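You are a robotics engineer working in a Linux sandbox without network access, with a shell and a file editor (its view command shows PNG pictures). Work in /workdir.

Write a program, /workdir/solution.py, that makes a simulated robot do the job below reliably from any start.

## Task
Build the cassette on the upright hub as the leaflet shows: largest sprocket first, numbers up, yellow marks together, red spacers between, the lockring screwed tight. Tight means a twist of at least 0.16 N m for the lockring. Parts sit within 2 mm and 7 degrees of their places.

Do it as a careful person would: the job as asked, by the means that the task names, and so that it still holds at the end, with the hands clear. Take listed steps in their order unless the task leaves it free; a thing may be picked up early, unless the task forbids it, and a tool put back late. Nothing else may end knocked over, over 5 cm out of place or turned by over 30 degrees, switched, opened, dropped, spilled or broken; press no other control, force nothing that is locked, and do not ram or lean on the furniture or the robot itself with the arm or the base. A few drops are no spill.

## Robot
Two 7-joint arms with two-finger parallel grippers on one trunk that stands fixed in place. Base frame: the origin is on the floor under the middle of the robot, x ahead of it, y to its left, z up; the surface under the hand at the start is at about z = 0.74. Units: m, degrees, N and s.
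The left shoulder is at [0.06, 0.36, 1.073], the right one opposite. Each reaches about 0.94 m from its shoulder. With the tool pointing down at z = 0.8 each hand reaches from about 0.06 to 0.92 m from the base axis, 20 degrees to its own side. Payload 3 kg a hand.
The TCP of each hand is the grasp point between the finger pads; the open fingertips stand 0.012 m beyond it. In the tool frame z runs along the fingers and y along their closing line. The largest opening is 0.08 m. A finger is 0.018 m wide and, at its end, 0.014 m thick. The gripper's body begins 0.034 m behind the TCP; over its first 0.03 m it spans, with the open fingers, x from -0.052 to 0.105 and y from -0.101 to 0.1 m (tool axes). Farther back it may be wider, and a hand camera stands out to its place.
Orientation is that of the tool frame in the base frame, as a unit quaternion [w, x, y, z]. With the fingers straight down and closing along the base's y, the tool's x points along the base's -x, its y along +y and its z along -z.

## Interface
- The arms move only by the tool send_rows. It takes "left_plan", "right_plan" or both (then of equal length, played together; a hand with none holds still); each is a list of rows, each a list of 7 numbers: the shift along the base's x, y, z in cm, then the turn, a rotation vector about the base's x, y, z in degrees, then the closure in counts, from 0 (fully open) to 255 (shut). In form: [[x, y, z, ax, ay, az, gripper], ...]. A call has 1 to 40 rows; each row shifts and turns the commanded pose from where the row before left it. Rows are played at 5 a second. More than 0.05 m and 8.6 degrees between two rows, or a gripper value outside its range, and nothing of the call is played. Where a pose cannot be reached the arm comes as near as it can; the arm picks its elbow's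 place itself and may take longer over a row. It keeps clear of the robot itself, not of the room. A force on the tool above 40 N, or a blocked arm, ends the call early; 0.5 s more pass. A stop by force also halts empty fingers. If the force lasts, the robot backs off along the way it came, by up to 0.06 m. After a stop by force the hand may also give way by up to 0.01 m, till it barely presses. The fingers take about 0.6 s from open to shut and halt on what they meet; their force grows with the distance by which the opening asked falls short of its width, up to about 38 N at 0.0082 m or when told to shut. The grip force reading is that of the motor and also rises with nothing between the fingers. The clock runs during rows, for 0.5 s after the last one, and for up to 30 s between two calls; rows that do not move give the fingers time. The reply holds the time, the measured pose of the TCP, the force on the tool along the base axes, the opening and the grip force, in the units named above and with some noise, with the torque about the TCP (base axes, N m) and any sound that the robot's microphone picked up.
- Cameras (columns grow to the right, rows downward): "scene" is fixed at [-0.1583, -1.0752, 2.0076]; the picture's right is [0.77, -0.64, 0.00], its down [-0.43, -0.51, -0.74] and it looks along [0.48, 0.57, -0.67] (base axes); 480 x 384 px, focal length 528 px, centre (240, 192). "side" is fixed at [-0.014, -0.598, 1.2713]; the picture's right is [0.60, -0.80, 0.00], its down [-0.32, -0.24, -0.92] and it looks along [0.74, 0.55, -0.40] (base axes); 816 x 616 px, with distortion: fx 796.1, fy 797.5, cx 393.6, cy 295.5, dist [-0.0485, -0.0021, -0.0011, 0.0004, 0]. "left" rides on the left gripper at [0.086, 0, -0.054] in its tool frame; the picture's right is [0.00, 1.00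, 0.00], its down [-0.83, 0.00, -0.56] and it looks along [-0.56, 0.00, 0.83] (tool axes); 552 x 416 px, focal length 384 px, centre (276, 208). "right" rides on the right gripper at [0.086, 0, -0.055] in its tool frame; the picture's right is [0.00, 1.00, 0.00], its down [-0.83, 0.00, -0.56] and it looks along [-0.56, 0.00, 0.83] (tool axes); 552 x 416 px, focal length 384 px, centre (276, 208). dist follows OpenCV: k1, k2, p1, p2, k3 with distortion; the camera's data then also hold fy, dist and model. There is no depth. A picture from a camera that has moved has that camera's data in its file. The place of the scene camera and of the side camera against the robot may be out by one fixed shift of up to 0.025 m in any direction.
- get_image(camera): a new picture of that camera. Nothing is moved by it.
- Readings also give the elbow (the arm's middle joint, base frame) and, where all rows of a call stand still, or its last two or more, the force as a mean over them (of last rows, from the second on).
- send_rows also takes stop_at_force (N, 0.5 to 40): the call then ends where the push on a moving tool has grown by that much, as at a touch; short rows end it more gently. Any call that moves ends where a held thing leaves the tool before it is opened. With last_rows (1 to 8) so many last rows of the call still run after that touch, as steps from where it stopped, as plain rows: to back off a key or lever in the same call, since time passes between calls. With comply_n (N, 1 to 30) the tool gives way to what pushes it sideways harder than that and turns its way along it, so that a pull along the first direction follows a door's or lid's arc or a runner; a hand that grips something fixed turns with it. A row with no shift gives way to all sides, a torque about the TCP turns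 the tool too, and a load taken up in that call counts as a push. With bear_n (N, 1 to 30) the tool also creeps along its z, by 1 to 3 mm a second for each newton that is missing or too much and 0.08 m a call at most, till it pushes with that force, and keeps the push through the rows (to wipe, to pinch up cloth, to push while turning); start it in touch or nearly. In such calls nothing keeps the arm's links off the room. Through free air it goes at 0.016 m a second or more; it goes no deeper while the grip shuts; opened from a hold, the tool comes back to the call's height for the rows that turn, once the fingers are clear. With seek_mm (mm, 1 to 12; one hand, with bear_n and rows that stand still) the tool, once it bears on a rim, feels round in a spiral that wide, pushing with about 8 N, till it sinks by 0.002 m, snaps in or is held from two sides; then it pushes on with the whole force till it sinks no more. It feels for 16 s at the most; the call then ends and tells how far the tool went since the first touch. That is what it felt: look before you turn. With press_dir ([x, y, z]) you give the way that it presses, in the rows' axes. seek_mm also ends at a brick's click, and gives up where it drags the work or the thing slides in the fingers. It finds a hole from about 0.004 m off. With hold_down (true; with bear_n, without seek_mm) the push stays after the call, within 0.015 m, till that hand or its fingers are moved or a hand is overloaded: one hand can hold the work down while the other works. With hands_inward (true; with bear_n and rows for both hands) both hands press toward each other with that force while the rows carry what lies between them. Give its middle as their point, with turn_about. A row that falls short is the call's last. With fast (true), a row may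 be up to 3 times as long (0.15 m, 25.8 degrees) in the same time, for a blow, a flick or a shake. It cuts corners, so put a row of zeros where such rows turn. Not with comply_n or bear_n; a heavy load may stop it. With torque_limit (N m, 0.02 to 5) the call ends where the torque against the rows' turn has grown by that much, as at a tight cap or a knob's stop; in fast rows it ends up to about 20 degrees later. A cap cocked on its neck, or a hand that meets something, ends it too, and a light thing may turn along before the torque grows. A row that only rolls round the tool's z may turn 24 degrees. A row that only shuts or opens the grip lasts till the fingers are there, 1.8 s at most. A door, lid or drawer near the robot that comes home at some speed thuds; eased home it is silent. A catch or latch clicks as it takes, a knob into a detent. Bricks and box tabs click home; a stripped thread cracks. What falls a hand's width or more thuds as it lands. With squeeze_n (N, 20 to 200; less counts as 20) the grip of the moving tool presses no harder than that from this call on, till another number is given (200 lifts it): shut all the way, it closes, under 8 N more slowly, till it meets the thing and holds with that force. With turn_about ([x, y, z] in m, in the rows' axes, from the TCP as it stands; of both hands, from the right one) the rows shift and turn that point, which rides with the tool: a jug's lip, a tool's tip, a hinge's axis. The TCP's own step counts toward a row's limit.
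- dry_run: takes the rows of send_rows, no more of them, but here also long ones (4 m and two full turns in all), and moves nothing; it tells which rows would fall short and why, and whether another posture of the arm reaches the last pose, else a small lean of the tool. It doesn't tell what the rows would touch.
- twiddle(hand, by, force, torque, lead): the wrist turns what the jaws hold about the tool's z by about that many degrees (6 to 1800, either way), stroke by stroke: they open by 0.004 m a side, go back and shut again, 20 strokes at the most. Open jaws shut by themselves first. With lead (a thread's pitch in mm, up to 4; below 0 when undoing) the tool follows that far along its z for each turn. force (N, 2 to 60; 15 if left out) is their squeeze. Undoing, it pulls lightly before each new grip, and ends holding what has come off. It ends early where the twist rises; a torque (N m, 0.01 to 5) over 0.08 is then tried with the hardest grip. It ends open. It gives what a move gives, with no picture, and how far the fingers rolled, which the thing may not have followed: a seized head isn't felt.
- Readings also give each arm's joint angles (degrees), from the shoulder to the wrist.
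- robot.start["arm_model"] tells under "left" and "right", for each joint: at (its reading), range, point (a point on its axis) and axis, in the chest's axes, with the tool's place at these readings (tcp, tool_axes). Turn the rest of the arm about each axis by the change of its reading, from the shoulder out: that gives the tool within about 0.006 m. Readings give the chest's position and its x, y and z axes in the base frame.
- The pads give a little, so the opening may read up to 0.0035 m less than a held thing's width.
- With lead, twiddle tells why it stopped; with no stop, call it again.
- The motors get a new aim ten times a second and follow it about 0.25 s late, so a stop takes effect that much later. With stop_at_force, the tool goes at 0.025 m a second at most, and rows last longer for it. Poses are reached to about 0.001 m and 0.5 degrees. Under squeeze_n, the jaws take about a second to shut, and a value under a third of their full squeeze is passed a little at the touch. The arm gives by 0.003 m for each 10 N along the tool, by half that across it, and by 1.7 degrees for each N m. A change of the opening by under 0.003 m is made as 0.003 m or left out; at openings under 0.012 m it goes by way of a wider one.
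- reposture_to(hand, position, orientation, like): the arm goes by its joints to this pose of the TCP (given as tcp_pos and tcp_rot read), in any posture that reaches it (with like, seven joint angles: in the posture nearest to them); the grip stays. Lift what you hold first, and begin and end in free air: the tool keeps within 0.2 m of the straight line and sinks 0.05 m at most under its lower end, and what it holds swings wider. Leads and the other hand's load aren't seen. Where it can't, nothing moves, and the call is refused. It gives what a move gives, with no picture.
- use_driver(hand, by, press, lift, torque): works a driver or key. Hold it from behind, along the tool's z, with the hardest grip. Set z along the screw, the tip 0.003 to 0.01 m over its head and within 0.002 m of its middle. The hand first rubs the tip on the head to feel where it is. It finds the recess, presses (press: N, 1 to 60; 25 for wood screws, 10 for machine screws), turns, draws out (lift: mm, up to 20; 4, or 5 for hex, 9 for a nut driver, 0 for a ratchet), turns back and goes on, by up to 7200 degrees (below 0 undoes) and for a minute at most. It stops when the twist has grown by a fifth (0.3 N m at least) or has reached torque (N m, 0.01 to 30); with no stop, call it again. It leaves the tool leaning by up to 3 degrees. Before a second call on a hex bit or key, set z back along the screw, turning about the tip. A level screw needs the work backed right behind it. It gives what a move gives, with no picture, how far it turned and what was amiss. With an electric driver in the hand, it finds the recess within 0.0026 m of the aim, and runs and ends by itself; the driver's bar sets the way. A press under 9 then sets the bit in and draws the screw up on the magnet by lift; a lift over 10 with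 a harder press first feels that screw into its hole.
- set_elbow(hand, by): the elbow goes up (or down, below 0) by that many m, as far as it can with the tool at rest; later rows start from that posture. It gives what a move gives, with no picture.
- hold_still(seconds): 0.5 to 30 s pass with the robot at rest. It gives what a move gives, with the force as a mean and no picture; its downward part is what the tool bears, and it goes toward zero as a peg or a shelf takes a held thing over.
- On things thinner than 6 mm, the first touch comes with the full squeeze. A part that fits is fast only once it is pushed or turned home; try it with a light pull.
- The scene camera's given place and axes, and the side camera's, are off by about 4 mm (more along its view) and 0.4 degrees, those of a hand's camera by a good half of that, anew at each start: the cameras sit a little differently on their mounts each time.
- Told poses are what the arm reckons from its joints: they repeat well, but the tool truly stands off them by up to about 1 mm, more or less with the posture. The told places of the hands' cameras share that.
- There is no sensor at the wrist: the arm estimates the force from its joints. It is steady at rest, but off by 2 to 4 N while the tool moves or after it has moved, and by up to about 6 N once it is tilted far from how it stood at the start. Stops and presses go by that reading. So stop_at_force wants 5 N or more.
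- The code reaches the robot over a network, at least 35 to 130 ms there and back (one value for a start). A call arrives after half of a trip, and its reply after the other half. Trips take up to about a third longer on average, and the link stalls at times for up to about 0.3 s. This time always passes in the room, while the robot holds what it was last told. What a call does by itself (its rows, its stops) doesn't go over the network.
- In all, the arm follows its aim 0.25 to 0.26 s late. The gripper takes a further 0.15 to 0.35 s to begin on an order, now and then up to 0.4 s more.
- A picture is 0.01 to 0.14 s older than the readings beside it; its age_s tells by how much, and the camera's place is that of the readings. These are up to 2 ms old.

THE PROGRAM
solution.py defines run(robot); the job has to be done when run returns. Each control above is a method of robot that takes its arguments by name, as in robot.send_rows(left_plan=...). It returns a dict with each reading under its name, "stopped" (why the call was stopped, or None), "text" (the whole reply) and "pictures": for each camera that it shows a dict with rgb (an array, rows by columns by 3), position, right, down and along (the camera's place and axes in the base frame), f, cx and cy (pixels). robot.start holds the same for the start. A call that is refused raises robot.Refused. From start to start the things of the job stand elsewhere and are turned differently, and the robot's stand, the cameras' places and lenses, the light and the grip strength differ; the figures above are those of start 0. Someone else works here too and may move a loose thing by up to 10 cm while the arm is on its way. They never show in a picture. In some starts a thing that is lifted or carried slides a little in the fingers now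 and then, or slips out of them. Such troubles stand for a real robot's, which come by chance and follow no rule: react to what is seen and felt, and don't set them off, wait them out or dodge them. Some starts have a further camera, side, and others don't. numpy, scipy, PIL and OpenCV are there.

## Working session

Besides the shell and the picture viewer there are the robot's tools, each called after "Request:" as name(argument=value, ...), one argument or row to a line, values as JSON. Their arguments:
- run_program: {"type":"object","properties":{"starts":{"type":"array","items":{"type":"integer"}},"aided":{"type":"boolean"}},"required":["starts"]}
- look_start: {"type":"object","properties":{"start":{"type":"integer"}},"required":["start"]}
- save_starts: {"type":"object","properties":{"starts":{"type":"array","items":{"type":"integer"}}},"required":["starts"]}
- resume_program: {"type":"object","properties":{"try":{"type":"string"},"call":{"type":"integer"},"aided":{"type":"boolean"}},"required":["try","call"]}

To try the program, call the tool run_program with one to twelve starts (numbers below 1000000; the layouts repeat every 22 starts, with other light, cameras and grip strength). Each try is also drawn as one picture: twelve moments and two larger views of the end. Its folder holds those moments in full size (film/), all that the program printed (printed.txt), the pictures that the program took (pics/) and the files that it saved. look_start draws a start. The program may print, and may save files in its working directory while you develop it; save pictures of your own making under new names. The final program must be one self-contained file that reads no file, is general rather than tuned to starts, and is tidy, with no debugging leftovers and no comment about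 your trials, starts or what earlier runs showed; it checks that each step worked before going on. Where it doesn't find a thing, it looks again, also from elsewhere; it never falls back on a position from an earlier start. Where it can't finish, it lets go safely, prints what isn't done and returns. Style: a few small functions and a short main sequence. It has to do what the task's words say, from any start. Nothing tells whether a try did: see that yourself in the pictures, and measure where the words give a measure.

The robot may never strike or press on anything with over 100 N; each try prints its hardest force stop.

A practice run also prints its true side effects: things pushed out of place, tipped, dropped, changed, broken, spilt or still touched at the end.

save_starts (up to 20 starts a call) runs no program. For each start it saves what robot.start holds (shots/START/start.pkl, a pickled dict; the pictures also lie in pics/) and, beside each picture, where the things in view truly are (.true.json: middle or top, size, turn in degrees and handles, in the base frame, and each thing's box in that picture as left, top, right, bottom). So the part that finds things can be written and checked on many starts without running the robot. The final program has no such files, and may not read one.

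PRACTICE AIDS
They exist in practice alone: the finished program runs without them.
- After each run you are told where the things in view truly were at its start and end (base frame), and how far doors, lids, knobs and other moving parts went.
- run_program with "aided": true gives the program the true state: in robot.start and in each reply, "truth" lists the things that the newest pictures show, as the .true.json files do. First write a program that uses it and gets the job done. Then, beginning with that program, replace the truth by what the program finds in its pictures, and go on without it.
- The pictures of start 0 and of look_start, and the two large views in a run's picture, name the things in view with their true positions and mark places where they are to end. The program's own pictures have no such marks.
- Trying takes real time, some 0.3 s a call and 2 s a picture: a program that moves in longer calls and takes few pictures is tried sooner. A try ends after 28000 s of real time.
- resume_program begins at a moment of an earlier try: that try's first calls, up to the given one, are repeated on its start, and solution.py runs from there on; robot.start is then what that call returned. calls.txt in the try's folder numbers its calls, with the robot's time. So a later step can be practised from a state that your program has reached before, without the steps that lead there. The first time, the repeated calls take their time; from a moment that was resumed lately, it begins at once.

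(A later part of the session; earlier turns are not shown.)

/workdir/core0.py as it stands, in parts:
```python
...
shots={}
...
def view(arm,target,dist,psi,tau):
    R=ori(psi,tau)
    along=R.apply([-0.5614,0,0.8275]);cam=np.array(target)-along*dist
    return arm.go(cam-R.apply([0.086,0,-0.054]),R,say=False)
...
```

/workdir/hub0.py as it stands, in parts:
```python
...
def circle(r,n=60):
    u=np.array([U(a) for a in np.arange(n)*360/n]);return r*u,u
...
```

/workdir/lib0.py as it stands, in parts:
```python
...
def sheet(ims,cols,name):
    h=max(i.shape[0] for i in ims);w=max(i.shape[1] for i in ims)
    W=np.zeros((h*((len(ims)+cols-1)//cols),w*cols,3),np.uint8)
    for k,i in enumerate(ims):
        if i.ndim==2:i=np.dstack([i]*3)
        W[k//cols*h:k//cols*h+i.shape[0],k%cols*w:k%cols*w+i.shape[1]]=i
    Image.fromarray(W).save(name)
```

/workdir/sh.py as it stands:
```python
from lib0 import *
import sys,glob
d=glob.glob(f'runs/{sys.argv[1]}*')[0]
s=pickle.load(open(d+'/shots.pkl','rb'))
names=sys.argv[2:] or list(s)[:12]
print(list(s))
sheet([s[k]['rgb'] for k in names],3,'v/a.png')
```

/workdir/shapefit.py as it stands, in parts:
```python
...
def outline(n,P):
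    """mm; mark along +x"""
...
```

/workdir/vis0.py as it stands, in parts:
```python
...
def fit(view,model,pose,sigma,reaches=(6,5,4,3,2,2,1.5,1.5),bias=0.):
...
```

```bash
cd /workdir; tail -n +20 runs/014_start0/printed.txt | cut -c1-300; python sh.py 014 side0 side1 o0 o1 o2
```

```text
left go [0.852  0.3275 0.8537] err [0.2 0.2 0.3] [-0.04  0.13 -0.1 ] F [-0.6, -3.9, 1.3] T [0.21, -0.02, 0.0] w 0.0015 ff 16.6 
    28pf ([0.863, 0.352, 0.803], -53.0, 62)
left go [0.852  0.3275 0.8837] err [-0.5 -0.2 -0.4] [-0.04  0.13 -0.1 ] F [-0.1, 0.6, 0.8] T [-0.21, -0.07, -0.14] w 0.0011 ff 38.0 
    28pg ([0.862, 0.352, 0.832], -53.0, 62)
in hand [ 1.43778944 -0.33075358 57.87791775] depth 13.236499362340497
left go [ 0.7174 -0.0416  0.9616] err [ 0.2 -0.1 -0.3] [-0.28 -0.3  -0.2 ] F [0.1, 2.5, 1.1] T [-0.56, 0.16, -0.23] w 0.0011 ff 37.8 
[93.0, 87.9, -78.5, 90.5, -21.6, 31.6, 22.9]
left go [ 0.7174 -0.0416  0.9096] err [ 0.9  0.6 -0.4] [-0.05  0.22 -0.09] F [-1.3, 2.9, 2.3] T [-0.57, 0.28, -0.11] w 0.0011 ff 38.3 
[89.8, 86.6, -72.0, 86.7, -31.2, 35.3, 31.6]
right go [ 0.7  -0.2   1.05] err [-0.1 -0.1 -0.5] [-0.09 -0.18 -0.16] F [0.3, 0.0, 1.1] T [0.13, 0.05, -0.16] w 0.0802 ff 0.0 
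[ 0.7852 -0.0455  1.0116] [20.7, 61.8, 4.6, 30.3, 0.8, 88.4, -97.1]
    o0 [768.98 -12.93 909.3 ] [-174.38   -0.16    0.64] 0.73 ([0.769, -0.014, 0.908], -110.0, 1)
    axle [767.8  -14.37 902.3 ] 0.98 rel [1.18 1.44 7.  ]
left go [ 0.7146 -0.0373  0.9046] err [-0.1  0.1  0.4] [-0.07 -0.16  0.22] F [-0.6, 0.2, 1.5] T [-0.49, 0.18, 0.05] w 0.0011 ff 38.5 
    o1 [767.56 -14.04 906.2 ] [-179.77   -0.08   -0.15] 0.73 ([0.768, -0.015, 0.905], -115.0, 0)
    axle [767.71 -14.37 902.3 ] 0.98 rel [-0.15  0.33  3.9 ]
seek 9.2 [-0.0041, 0.0003, -0.0045] stopped in row 5 (left hand): it sank and bears again, or is held from two sides; the commanded pose is now the measured one F [-0.8, 2.6, 2.8] T [-0.58, 0.13, 0.0] w 0.0011 ff 38.0 STOP
    o2 [763.94 -15.7  901.26] [178.71   1.64  -4.21] 0.76 ([0.764, -0.016, 0.9], -117.0, 5)
    axle [767.66 -14.32 902.3 ] 0.98 rel [-3.72 -1.38 -1.04]
['28loc', '28l', '28lean', '28pa', '28pb', '28pc', '28pd', '28pe', '28pf', '28pg', 'side0', 'o0', 'o1', 'side1', 'o2']
```

View /workdir/v/a.png

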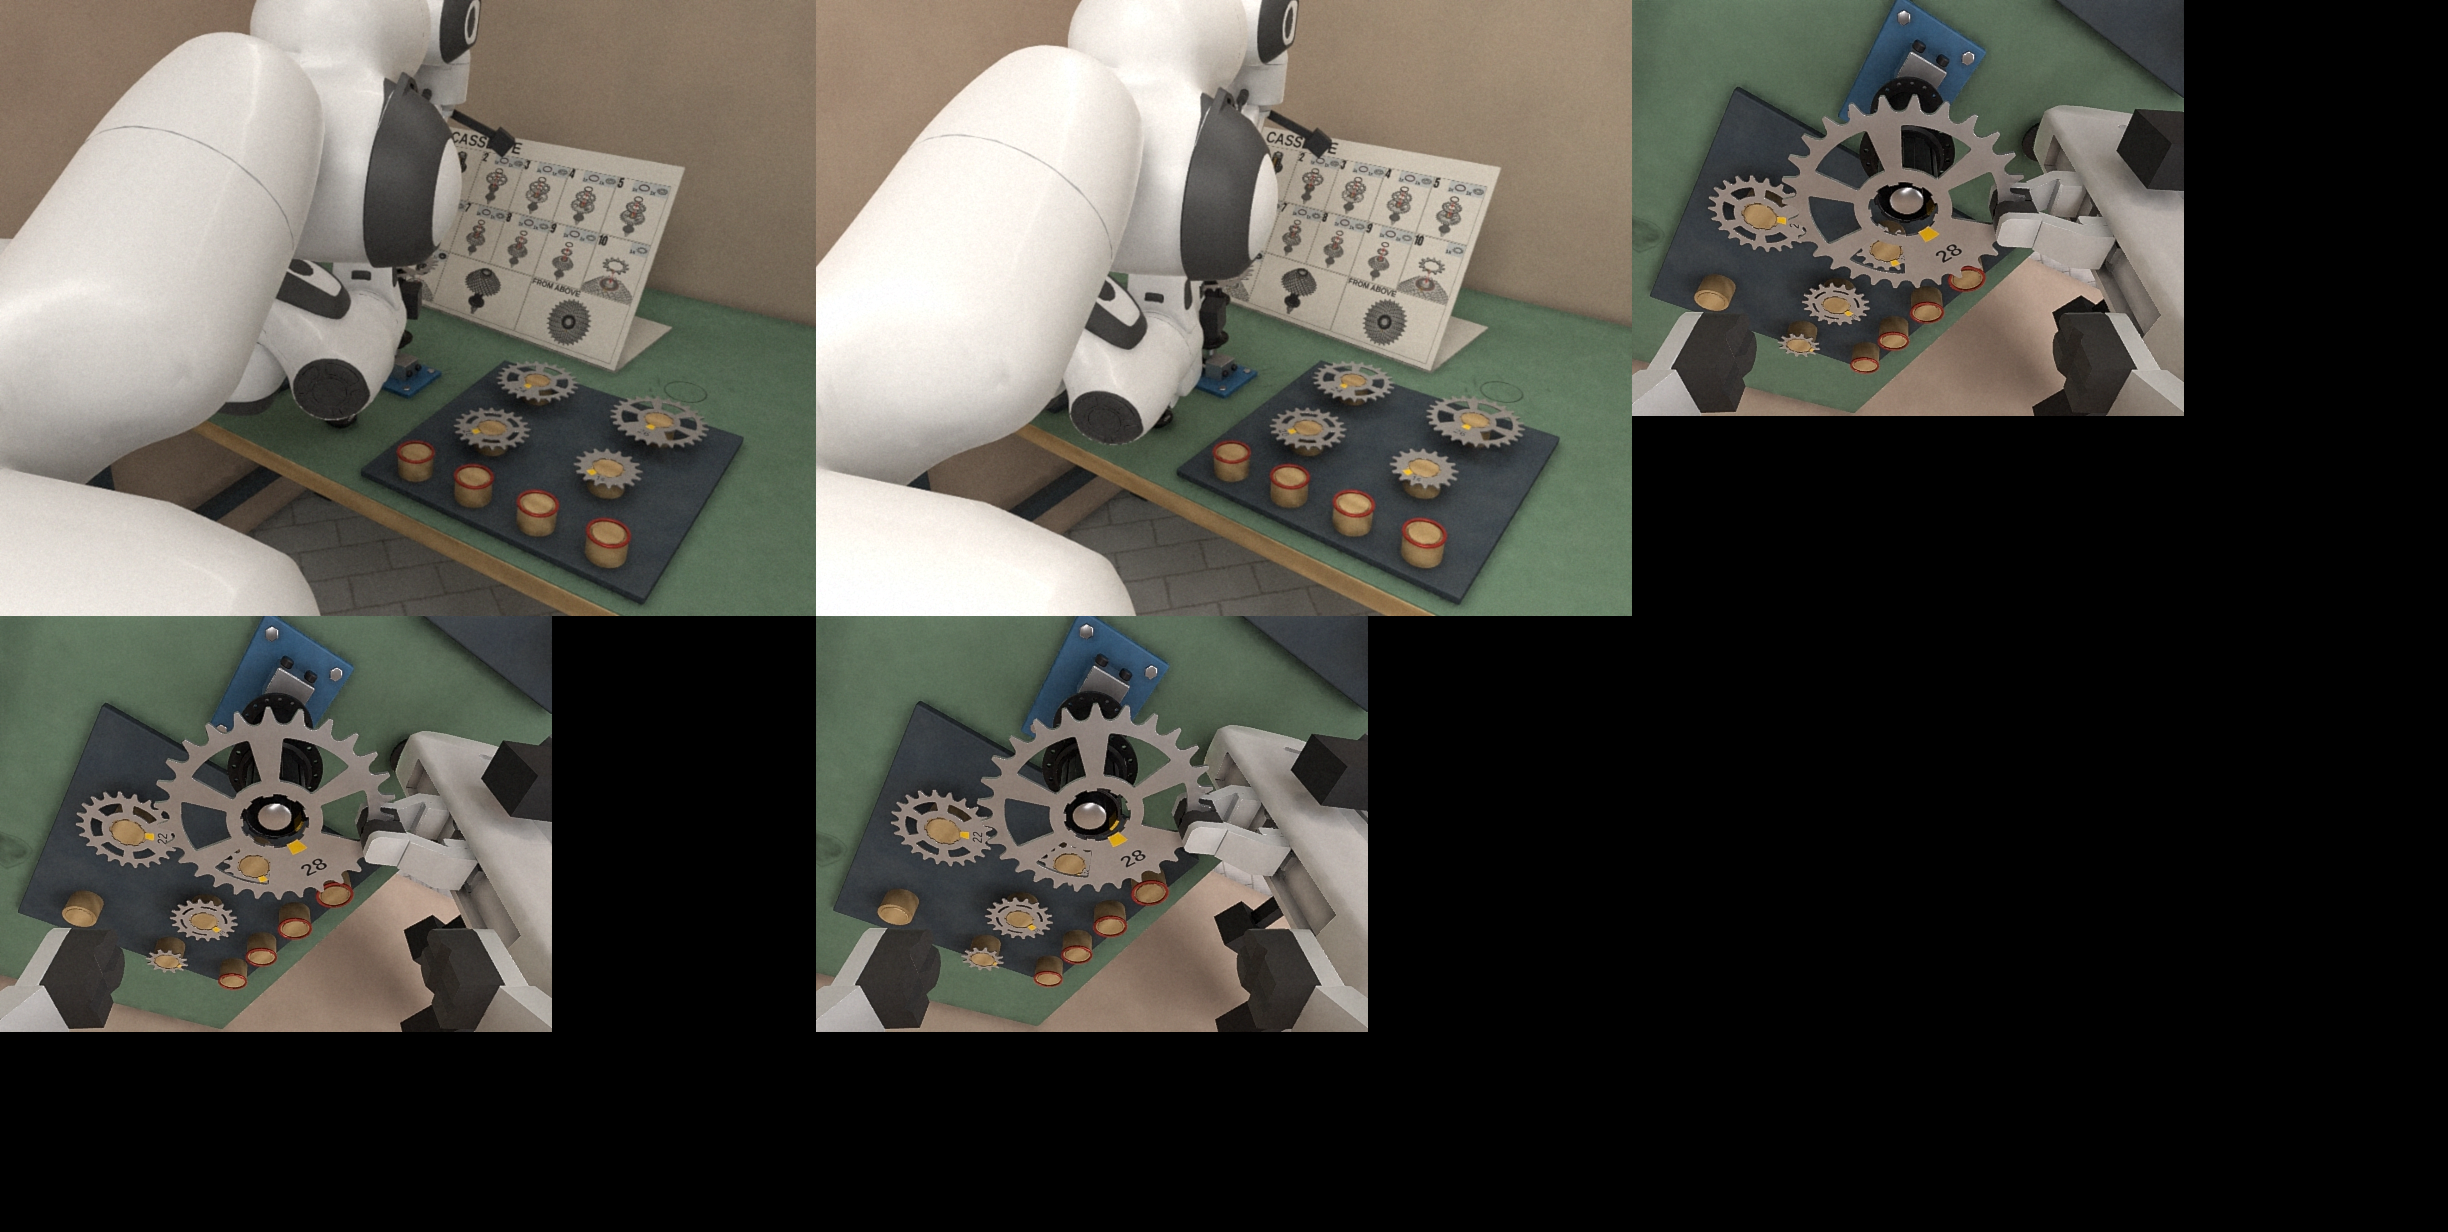

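```bash
cd /workdir; head -12 runs/014_start0/printed.txt | cut -c1-300; python - <<'E'
from lib0 import *
a=pickle.load(open('runs/014_start0/shots.pkl','rb'));b=pickle.load(open('runs/013_start0/shots.pkl','rb'))
sheet([s[k]['rgb'] for s in (a,b) for k in ('28l','28lean','28pa')],3,'v/a.png')
E
```

```text
=== lean 28 22
    28loc [845.07 317.75 776.6 ] [-163.02   -0.1    -0.05] 1.0 ([0.845, 0.318, 0.775], -73.0, 0)
left go [0.8105 0.3038 0.7834] err [-0.2  0.1  0.2] [ 0.13 -0.13 -0.27] F [0.4, 1.7, 0.8] T [-0.4, 0.15, -0.15] w 0.0551 ff 0.2 
    28l ([0.851, 0.327, 0.773], -71.0, 22)
{'name': 'cassette sprocket', 'centre': [0.851, 0.327, 0.773], 'size': [0.119, 0.117, 0.002], 'yaw': -71.0, 'tilt': 22, 'foot_top_z': [0.741, 0.806]}
lean [851.8  327.18 774.71] [-164.83  -19.72   10.16] 1.0
th 22.08998108264804 A 63.79746249600995 rim [0.8272849  0.27736368 0.79508988] foot [0.8756563  0.37565635 0.75062848]
w 0.014317358980411324 corner 0.7792883692006527
left go [0.8263 0.2755 0.8143] err [ 0.1  0.9 -0.7] [ 0.2   0.08 -0.11] F [-1.1, -1.1, 2.3] T [-0.26, -0.18, 0.24] w 0.022 ff 0.0 
left go [0.8305 0.2839 0.7967] err [-0.1 -0.1  0.5] [ 0.2   0.08 -0.11] F [-1.1, -3.4, 2.5] T [-0.01, -0.1, 0.12] w 0.022 ff 0.1 
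    28pa ([0.851, 0.327, 0.773], -71.0, 22)
left jaw 0 F [-1.0, -1.5, 3.5] T [0.21, -0.16, -0.07] w 0.0118 ff 17.2 
```

View /workdir/v/a.png

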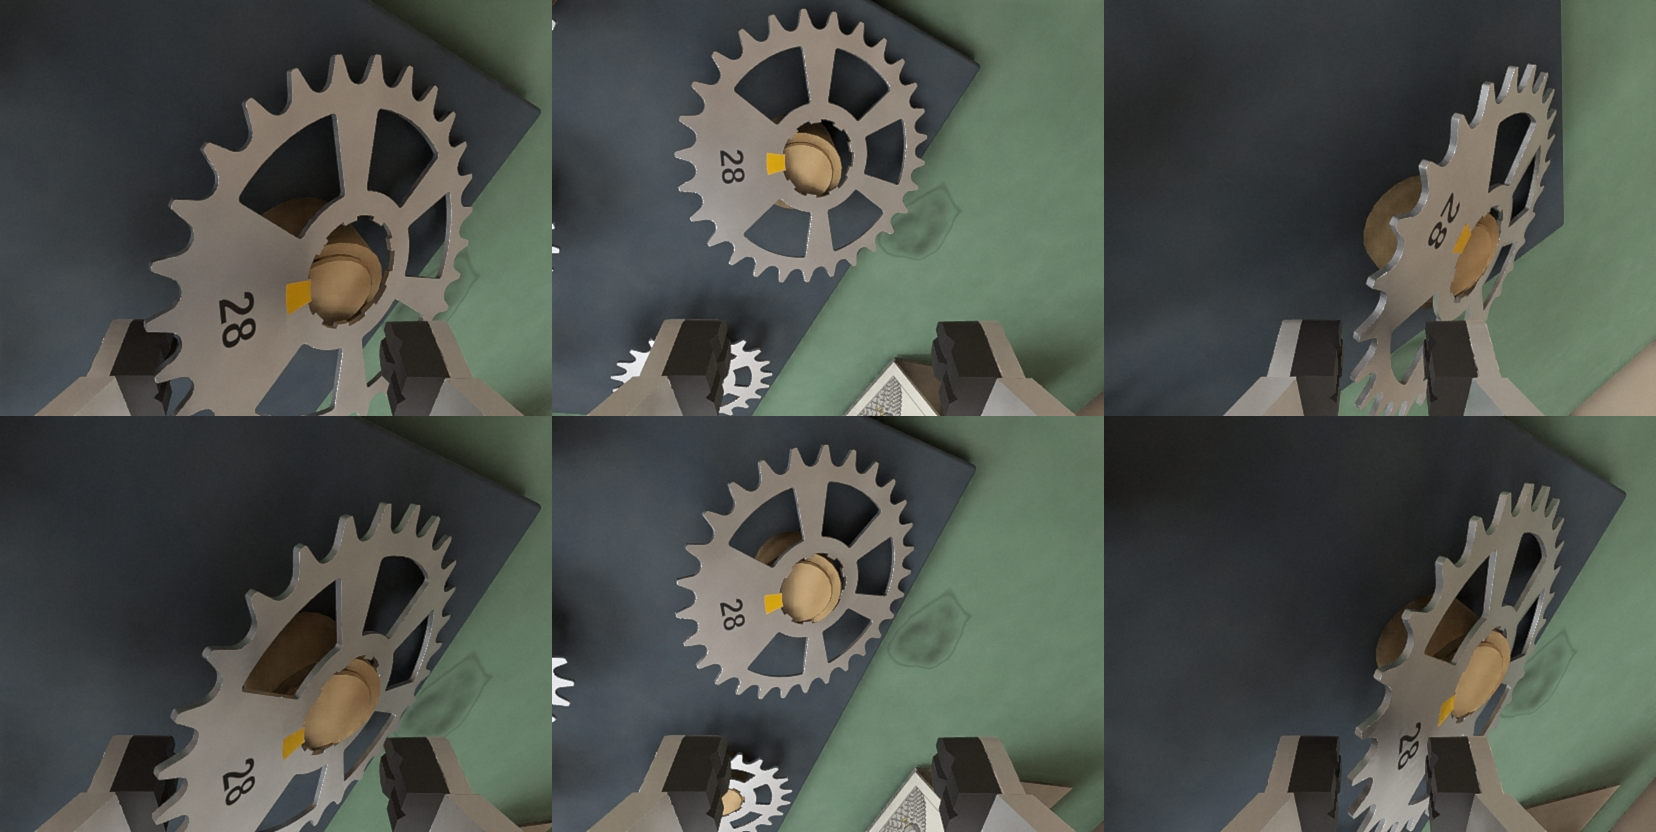

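```bash
cd /workdir; mkdir -p src; cat > src/a_geometry.py <<'E'
"""Builds the cassette on the upright hub and screws the lockring tight.

Sprockets that are wider than the jaws are tipped on their posts and pinched by their faces;
the other parts are taken across their diameter. Every part is measured before it is gripped,
again over the hub, and once more on the stack. Lengths are in m, angles in degrees.
"""
from functools import lru_cache

import cv2
import numpy as np
from scipy.ndimage import map_coordinates
from scipy.optimize import least_squares
from scipy.spatial.transform import Rotation

TEETH = (28, 26, 24, 22, 20, 18, 16, 14, 12)
UP = np.array([0.0, 0.0, 1.0])
FINGERTIP = 0.012       # how far the fingers reach beyond the TCP
WIDE_OPEN = 0.08


class Unfinished(Exception):
    """The job cannot be carried on."""


# ---------------------------------------------------------------- geometry

def sin(angle):
    return np.sin(np.radians(angle))


def cos(angle):
    return np.cos(np.radians(angle))


def wrap(angle):
    return (angle + 180) % 360 - 180


def heading(angle):
    """Level unit vector(s) at this azimuth."""
    return np.stack([cos(angle), sin(angle), np.zeros_like(angle, float)], -1)


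def azimuth(vector):
    return np.degrees(np.arctan2(vector[1], vector[0]))


def turn(axis, angle):
    return Rotation.from_rotvec(np.asarray(axis, float) * angle, degrees=True)


def frame(y, z):
    return Rotation.from_matrix(np.column_stack([np.cross(y, z), y, z]))


class Pose:
    """A place and an orientation. A part's origin is the middle of its top face, x its mark."""

    def __init__(self, at, rot=Rotation.identity()):
        self.at, self.rot = np.array(at, float), rot
        self.x, self.y, self.z = rot.as_matrix().T
        self.tilt = np.degrees(np.arccos(np.clip(self.z[2], -1, 1)))

    def __matmul__(self, other):
        return Pose(self.place(other.at), self.rot * other.rot)

    def __add__(self, shift):
        return Pose(self.at + shift, self.rot)

    def __sub__(self, shift):
        return Pose(self.at - shift, self.rot)

    def inv(self):
        return Pose(-self.rot.inv().apply(self.at), self.rot.inv())

    def place(self, points):
        return self.at + np.asarray(points) @ self.rot.as_matrix().T

    def turned(self, axis, angle, about=None):
        about, rot = self.at if about is None else about, turn(axis, angle)
        return Pose(about + rot.apply(self.at - about), rot * self.rot)


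E
cat > src/b_vision.py <<'E'
# ---------------------------------------------------------------- pictures

class View:
    """A hand camera's picture, with the camera's place corrected by its measured mount."""

    def __init__(self, picture, mount):
        axes = np.column_stack([picture['right'], picture['down'], picture['along']])
        self.told = Pose(picture['position'], Rotation.from_matrix(axes))
        self.focal, self.middle = picture['f'], np.array([picture['cx'], picture['cy']]) - 0.5
        red, green, blue = cv2.split(cv2.GaussianBlur(np.float32(picture['rgb']), (0, 0), 0.6))
        self.shades = {'light': (red + green + blue) / 3, 'dark': -np.minimum(green, 110),
                       'red': np.maximum(red - 1.3 * green, 0),
                       'yellow': np.maximum(np.minimum(red, green) - 1.4 * blue, 0),
                       'blue': np.maximum(blue - 1.6 * red, 0)}
        self.size = np.array(red.shape[::-1])
        self.set_mount(mount)

    def set_mount(self, mount):
        camera = self.told @ Pose(mount[:3], Rotation.from_rotvec(mount[3:6]))
        self.at, self.axes = camera.at, camera.rot.as_matrix()

    def project(self, points):
        seen = (points - self.at) @ self.axes
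        return self.middle + self.focal * seen[..., :2] / np.maximum(seen[..., 2:], 1e-3)

    def slope(self, points, normals):
        """Pixels by which the points' images move along the normals, per metre of shift."""
        seen = (points - self.at) @ self.axes
        depthward = -np.sum(normals * seen[:, :2], 1) / seen[:, 2]
        return (self.focal / seen[:, 2:] * np.c_[normals, depthward]) @ self.axes.T

    def sample(self, shade, points):
        pixels = self.project(points)
        return map_coordinates(self.shades[shade], [pixels[..., 1], pixels[..., 0]], order=1, mode='nearest')

    def shows(self, points):
        pixels = self.project(points)
        return np.all((pixels > 4) & (pixels < self.size - 5), -1)


def mm_grid(half):
    """Points one millimetre apart on a square in the plane z = 0."""
    steps = np.arange(-round(half * 1000), round(half * 1000) + 1) / 1000
    x, y = np.meshgrid(steps, steps)
    return np.stack([x, y, 0 * x], -1)


def band(radii, inner, outer):
    inside = (radii >= inner) & (radii <= outer)
    return inside / inside.sum()


def arc(radius, first, last, count, outward):
    """Edge points on a circle, with the directions that point out of the material."""
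    radial = heading(np.linspace(first, last, count))
    return np.c_[radius * radial, outward * radial]


class Ring:
    """A flat round part, known by one shade that sets it off from what lies round it."""

    def __init__(self, name, shade, bore, radius, thickness):
        self.name, self.shade, self.bore, self.radius, self.thickness = name, shade, bore, radius, thickness
        self.outline = self.draw_outline()
        grid = mm_grid(radius + 0.006)
        self.kernel = self.draw_kernel(np.hypot(grid[..., 0], grid[..., 1]), azimuth(grid.transpose(2, 0, 1)))

    def draw_outline(self):
        circles = [(self.radius, 1), (self.bore, -1)] if self.bore else [(self.radius, 1)]
        return np.vstack([arc(radius, 0, 354, 60, outward) for radius, outward in circles])

    def draw_kernel(self, radii, angles):
        around = band(radii, self.radius + 0.002, self.radius + 0.005)
        if self.bore:
            around = (around + band(radii, self.bore - 0.006, self.bore - 0.002)) / 2
        return band(radii, self.bore, self.radius) - around

    def response(self, flat):
        return cv2.filter2D(flat, -1, np.float32(self.kernel), borderType=cv2.BORDER_REPLICATE)

    def orient(self, view, pose, response):
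        return pose


class Sprocket(Ring):
    """A toothed plate, known by the number of its teeth and turned by its yellow mark."""

    def __init__(self, teeth):
        self.teeth, self.pitch_radius = teeth, 0.00635 / sin(180 / teeth)
        super().__init__(f'sprocket {teeth}', 'light', 0.0175, self.pitch_radius + 0.0024, 0.0018)

    def draw_outline(self):
        seat, flank = np.array([10, 30, 50]), np.array([0.0005, 0.0017, 0.0029, 0.0041])
        roller = np.array([self.pitch_radius, 0, 0])
        tip = self.pitch_radius + 0.0033
        half = np.vstack([np.c_[roller + 0.004 * heading(180 - seat), heading(-seat)],
                          np.c_[roller + 0.004 * heading(114) + np.outer(flank, heading(24)), np.tile(heading(-66), (4, 1))],
                          np.r_[tip * heading(180 / self.teeth - 0.017 / tip), heading(180 / self.teeth)]])
        gap = np.vstack([half, half * [1, -1, 1, 1, -1, 1]]).reshape(-1, 3)
        edges = [turn(UP, 90 + 360 * k / self.teeth).apply(gap).reshape(-1, 6) for k in range(self.teeth)]
        rim = self.pitch_radius - (0.0097 if self.teeth > 20 else 0.0087)
        for window in range(60, 360, 60) if self.teeth >= 20 else ():
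            edges += [arc(0.0245, window - 16, window + 16, 8, 1), arc(rim, window - 17, window + 17, 10, -1)]
            for side in (-1, 1):
                spoke = np.outer(np.linspace(0.0265, rim - 0.002, 4), heading(window + side * 20.85))
                edges.append(np.c_[spoke, np.tile(heading(window - side * 69.15), (4, 1))])
        return np.vstack(edges)

    def draw_kernel(self, radii, angles):
        teeth = band(radii, self.pitch_radius - 0.003, self.pitch_radius + 0.002)
        return -teeth * np.exp(1j * self.teeth * np.radians(angles - 90))

    def response(self, flat):
        real, imaginary = (cv2.filter2D(flat, -1, np.float32(part), borderType=cv2.BORDER_REPLICATE)
                           for part in (self.kernel.real, self.kernel.imag))
        return real + 1j * imaginary

    def orient(self, view, pose, response):
        turns = (np.degrees(np.angle(response)) + 360 * np.arange(self.teeth)) / self.teeth
        reach = min(0.023, self.pitch_radius - 0.0055)
        patch = heading(turns[:, None] + np.linspace(-9, 9, 7))[:, :, None] * np.linspace(0.0175, reach, 4)[:, None]
        yellow = view.sample('yellow', pose.place(patch)).mean((1, 2))
        return pose.turned(pose.z, turns[yellow.argmax()])


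SPROCKETS = [Sprocket(teeth) for teeth in TEETH]
SPACER = Ring('spacer', 'red', 0.0176, 0.0205, 0.0025)
LOCKRING = Ring('lockring', 'dark', 0.0115, 0.02, 0.0025)
AXLE = Ring('axle', 'light', 0, 0.0085, 0)


def matches(view, part, plane, reach, count=1):
    """The likeliest poses of the part within reach of the plane's origin, with their scores."""
    grid = mm_grid(reach + part.radius + 0.006)
    points = plane.place(grid)
    response = part.response(view.sample(part.shade, points))
    score = np.abs(response) if np.iscomplexobj(response) else response.copy()
    score *= view.shows(points) & (np.linalg.norm(grid, axis=-1) <= reach)
    found = []
    for _ in range(count):
        best = np.unravel_index(score.argmax(), score.shape)
        found.append((score[best], part.orient(view, Pose(points[best], plane.rot), response[best])))
        score[np.linalg.norm(grid - grid[best], axis=-1) < part.radius] = 0
    return found


def find_edges(view, part, pose, reach):
    """Looks along the outline's normals for edges: points, image normals, offsets in pixels."""
    points, outward = pose.place(part.outline[:, :3]), pose.rot.apply(part.outline[:, 3:])
    to_camera = view.at - points
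    wall_shows = np.sum(to_camera * outward, 1) > 0.05 * np.linalg.norm(to_camera, axis=1)
    points = points - np.outer(wall_shows, pose.z) * part.thickness
    usable = view.shows(points) & ~(wall_shows & isinstance(part, Sprocket))
    points, outward = points[usable], outward[usable]
    pixels = view.project(points)
    along = view.project(points + 1e-4 * np.cross(pose.z, outward)) - pixels
    normals = along[:, ::-1] * [-1, 1] / (np.linalg.norm(along, axis=1, keepdims=True) + 1e-12)
    normals *= np.sign(np.sum(normals * (view.project(points + 1e-4 * outward) - pixels), 1))[:, None]
    steps = np.arange(-reach - 1, reach + 1.01, 0.25)
    lines = pixels[:, None] + normals[:, None] * steps[:, None]
    profile = map_coordinates(view.shades[part.shade], [lines[..., 1], lines[..., 0]], order=1, mode='nearest')
    drop = profile[:, :-4] - profile[:, 4:]
    if isinstance(part, Sprocket):
        drop *= np.sign(profile[:, :1] - profile[:, -1:])
    peak, row = drop[:, 2:-2].argmax(1) + 2, np.arange(len(drop))
    before, at, after = drop[row, peak - 2], drop[row, peak], drop[row, peak + 2]
    offsets = steps[peak + 2] + 0.5 * np.clip(0.5 * (before - after) / (before - 2 * at + after - 1e-9), -1, 1)
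    return points, normals, np.where(at > 5, offsets - 0.1, 50)


def refine(view, part, pose, play, lean):
    """Fits the outline to the picture: the pose, and the share of the outline that agrees.

    play and lean tell how well the height and the tilt are known beforehand.
    """
    spread = np.r_[0.01, 0.01, play, np.radians([lean, lean, 5])]
    moved, misfit = np.zeros(6), np.zeros(0)
    for reach in (6, 5, 4, 3, 2, 2, 1.5, 1.5):
        points, normals, offsets = find_edges(view, part, pose, reach)
        slope = view.slope(points, normals)
        jacobian, step, scale = np.c_[slope, np.cross(points - pose.at, slope)], np.zeros(6), 0.2 * reach
        for _ in range(4):
            weights = 1 / (scale ** 2 + (offsets - jacobian @ step) ** 2)
            step = np.linalg.solve(jacobian.T @ (jacobian * weights[:, None]) + np.diag(spread ** -2),
                                   jacobian.T @ (weights * offsets) - moved / spread ** 2)
        moved, misfit = moved + step, offsets - jacobian @ step
        pose = Pose(pose.at + step[:3], Rotation.from_rotvec(step[3:]) * pose.rot)
    return pose, np.sum(np.abs(misfit) < 0.6) / max(len(misfit), 0.3 * len(part.outline))


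def measure(view, part, planes, reach=0.012, play=0.003, lean=4):
    """The best fit of the part near any of the planes: its pose and its quality."""
    found = sorted((matches(view, part, plane, reach)[0] for plane in planes), key=lambda match: -match[0])
    return max((refine(view, part, pose, play, lean) for _, pose in found[:3]), key=lambda fit: fit[1])


E
cat > dev.py <<'E'
import pickle,time,glob,json
for f in sorted(glob.glob('src/[ab]_*.py')): exec(open(f).read())
from lib0 import sheet
np.set_printoptions(suppress=True,linewidth=170)
MOUNT0={'left':np.r_[np.array([-1.2,-0.59,1.11])/1000,np.radians([-0.03,0.05,-0.2])],'right':np.r_[np.array([0.77,1.94,2.44])/1000,np.radians([0.06,0.07,0.04])]}
def load(r): return pickle.load(open(glob.glob(f'runs/{r}*')[0]+'/shots.pkl','rb'))
def sp(p): return f"{(p.at*1000).round(2)} yaw {azimuth(p.x):.1f} tilt {p.tilt:.1f}@{azimuth(p.z):.0f}"
S={s.teeth:s for s in SPROCKETS}
def overlay(pic,v,items,k=2):
    im=cv2.resize(pic['rgb'],None,fx=k,fy=k,interpolation=cv2.INTER_CUBIC)
    for part,pose in items:
        pts,nr,off=find_edges(v,part,pose,1.5)
        for (x,y),o in zip((v.project(pts)+.5)*k,off): cv2.circle(im,(int(x),int(y)),1,(0,255,0) if abs(o)<.6 else (255,0,255),-1)
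        x,y=(v.project(pose.place([.02,0,0]))+.5)*k;cv2.circle(im,(int(x),int(y)),4,(0,0,255),1)
    return im
E
cat > t4.py <<'E'
exec(open('dev.py').read())
a=load('014');b=load('011')
ims=[]
t=time.time()
v=View(a['28lean'],MOUNT0['left']);c=Pose([.845,.318,.775])
planes=[(c+heading(A)*.007).turned(heading(A+90),23) for A in range(-40,90,15)]
p,q=measure(v,S[28],planes);print(sp(p),q,time.time()-t);ims.append(overlay(a['28lean'],v,[(S[28],p)]))
for k in('o0','o2'):
    v=View(a[k],MOUNT0['right']);p,q=measure(v,S[28],[Pose([.768,-.014,.907])]);print(sp(p),q)
    p2,q=measure(v,AXLE,[Pose([.768,-.014,.9023])],play=1e-4,lean=.01);print('   axle',sp(p2),q)
    ims.append(overlay(a[k],v,[(S[28],p),(AXLE,p2)]))
for k,z in(('h0',.92),('h1',.903),('i1a',.903),('i2a',.904),('i0c',.866)):
    v=View(b[k],MOUNT0['right']);p,q=measure(v,S[16],[Pose([.768,-.014,z]).turned([0,1,0],t) for t in (-14,-7,0,7,14)]);print(k,sp(p),q)
    p2,q=measure(v,AXLE,[Pose([.768,-.014,.9023])],reach=.006,play=1e-4,lean=.01);print('   axle',sp(p2),q)
    if k in('h1','i1a','i2a'):ims.append(overlay(b[k],v,[(S[16],p),(AXLE,p2)]))
sheet([i[100:,200:900] for i in ims],3,'v/a.png')
E
python t4.py
```

```text
[851.8  327.18 774.71] yaw -165.2 tilt 22.1@64 1.0 0.18395543098449707
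[769.   -12.96 909.32] yaw 159.9 tilt 0.7@13 0.847953216374269
   axle [767.83 -14.39 902.34] yaw -0.0 tilt 0.0@-55 1.0
[763.94 -15.71 901.27] yaw 153.0 tilt 4.5@-159 0.8746355685131195
   axle [767.68 -14.36 902.35] yaw -0.0 tilt 0.0@-63 1.0
h0 [768.21 -13.18 920.59] yaw -179.8 tilt 0.1@-62 0.7730496453900709
   axle [768.07 -14.18 902.32] yaw -0.0 tilt 0.0@138 0.35
h1 [768.2  -14.49 903.26] yaw -179.9 tilt 0.1@-18 0.8085106382978723
   axle [768.46 -13.97 902.26] yaw -0.0 tilt 0.0@104 1.0
i1a [767.26 -13.52 903.76] yaw 179.8 tilt 6.9@-179 0.9078947368421053
   axle [768.21 -14.14 902.37] yaw -0.0 tilt 0.0@67 1.0
i2a [766.9  -13.37 904.66] yaw -178.1 tilt 6.7@-164 0.8618421052631579
   axle [768.44 -14.1  902.17] yaw 0.0 tilt 0.0@178 1.0
i0c [768.58 -14.28 865.89] yaw 112.6 tilt 0.2@49 0.5447761194029851
   axle [748.  -34.  902.3] yaw 0.0 tilt 0.0@0 0.0
```

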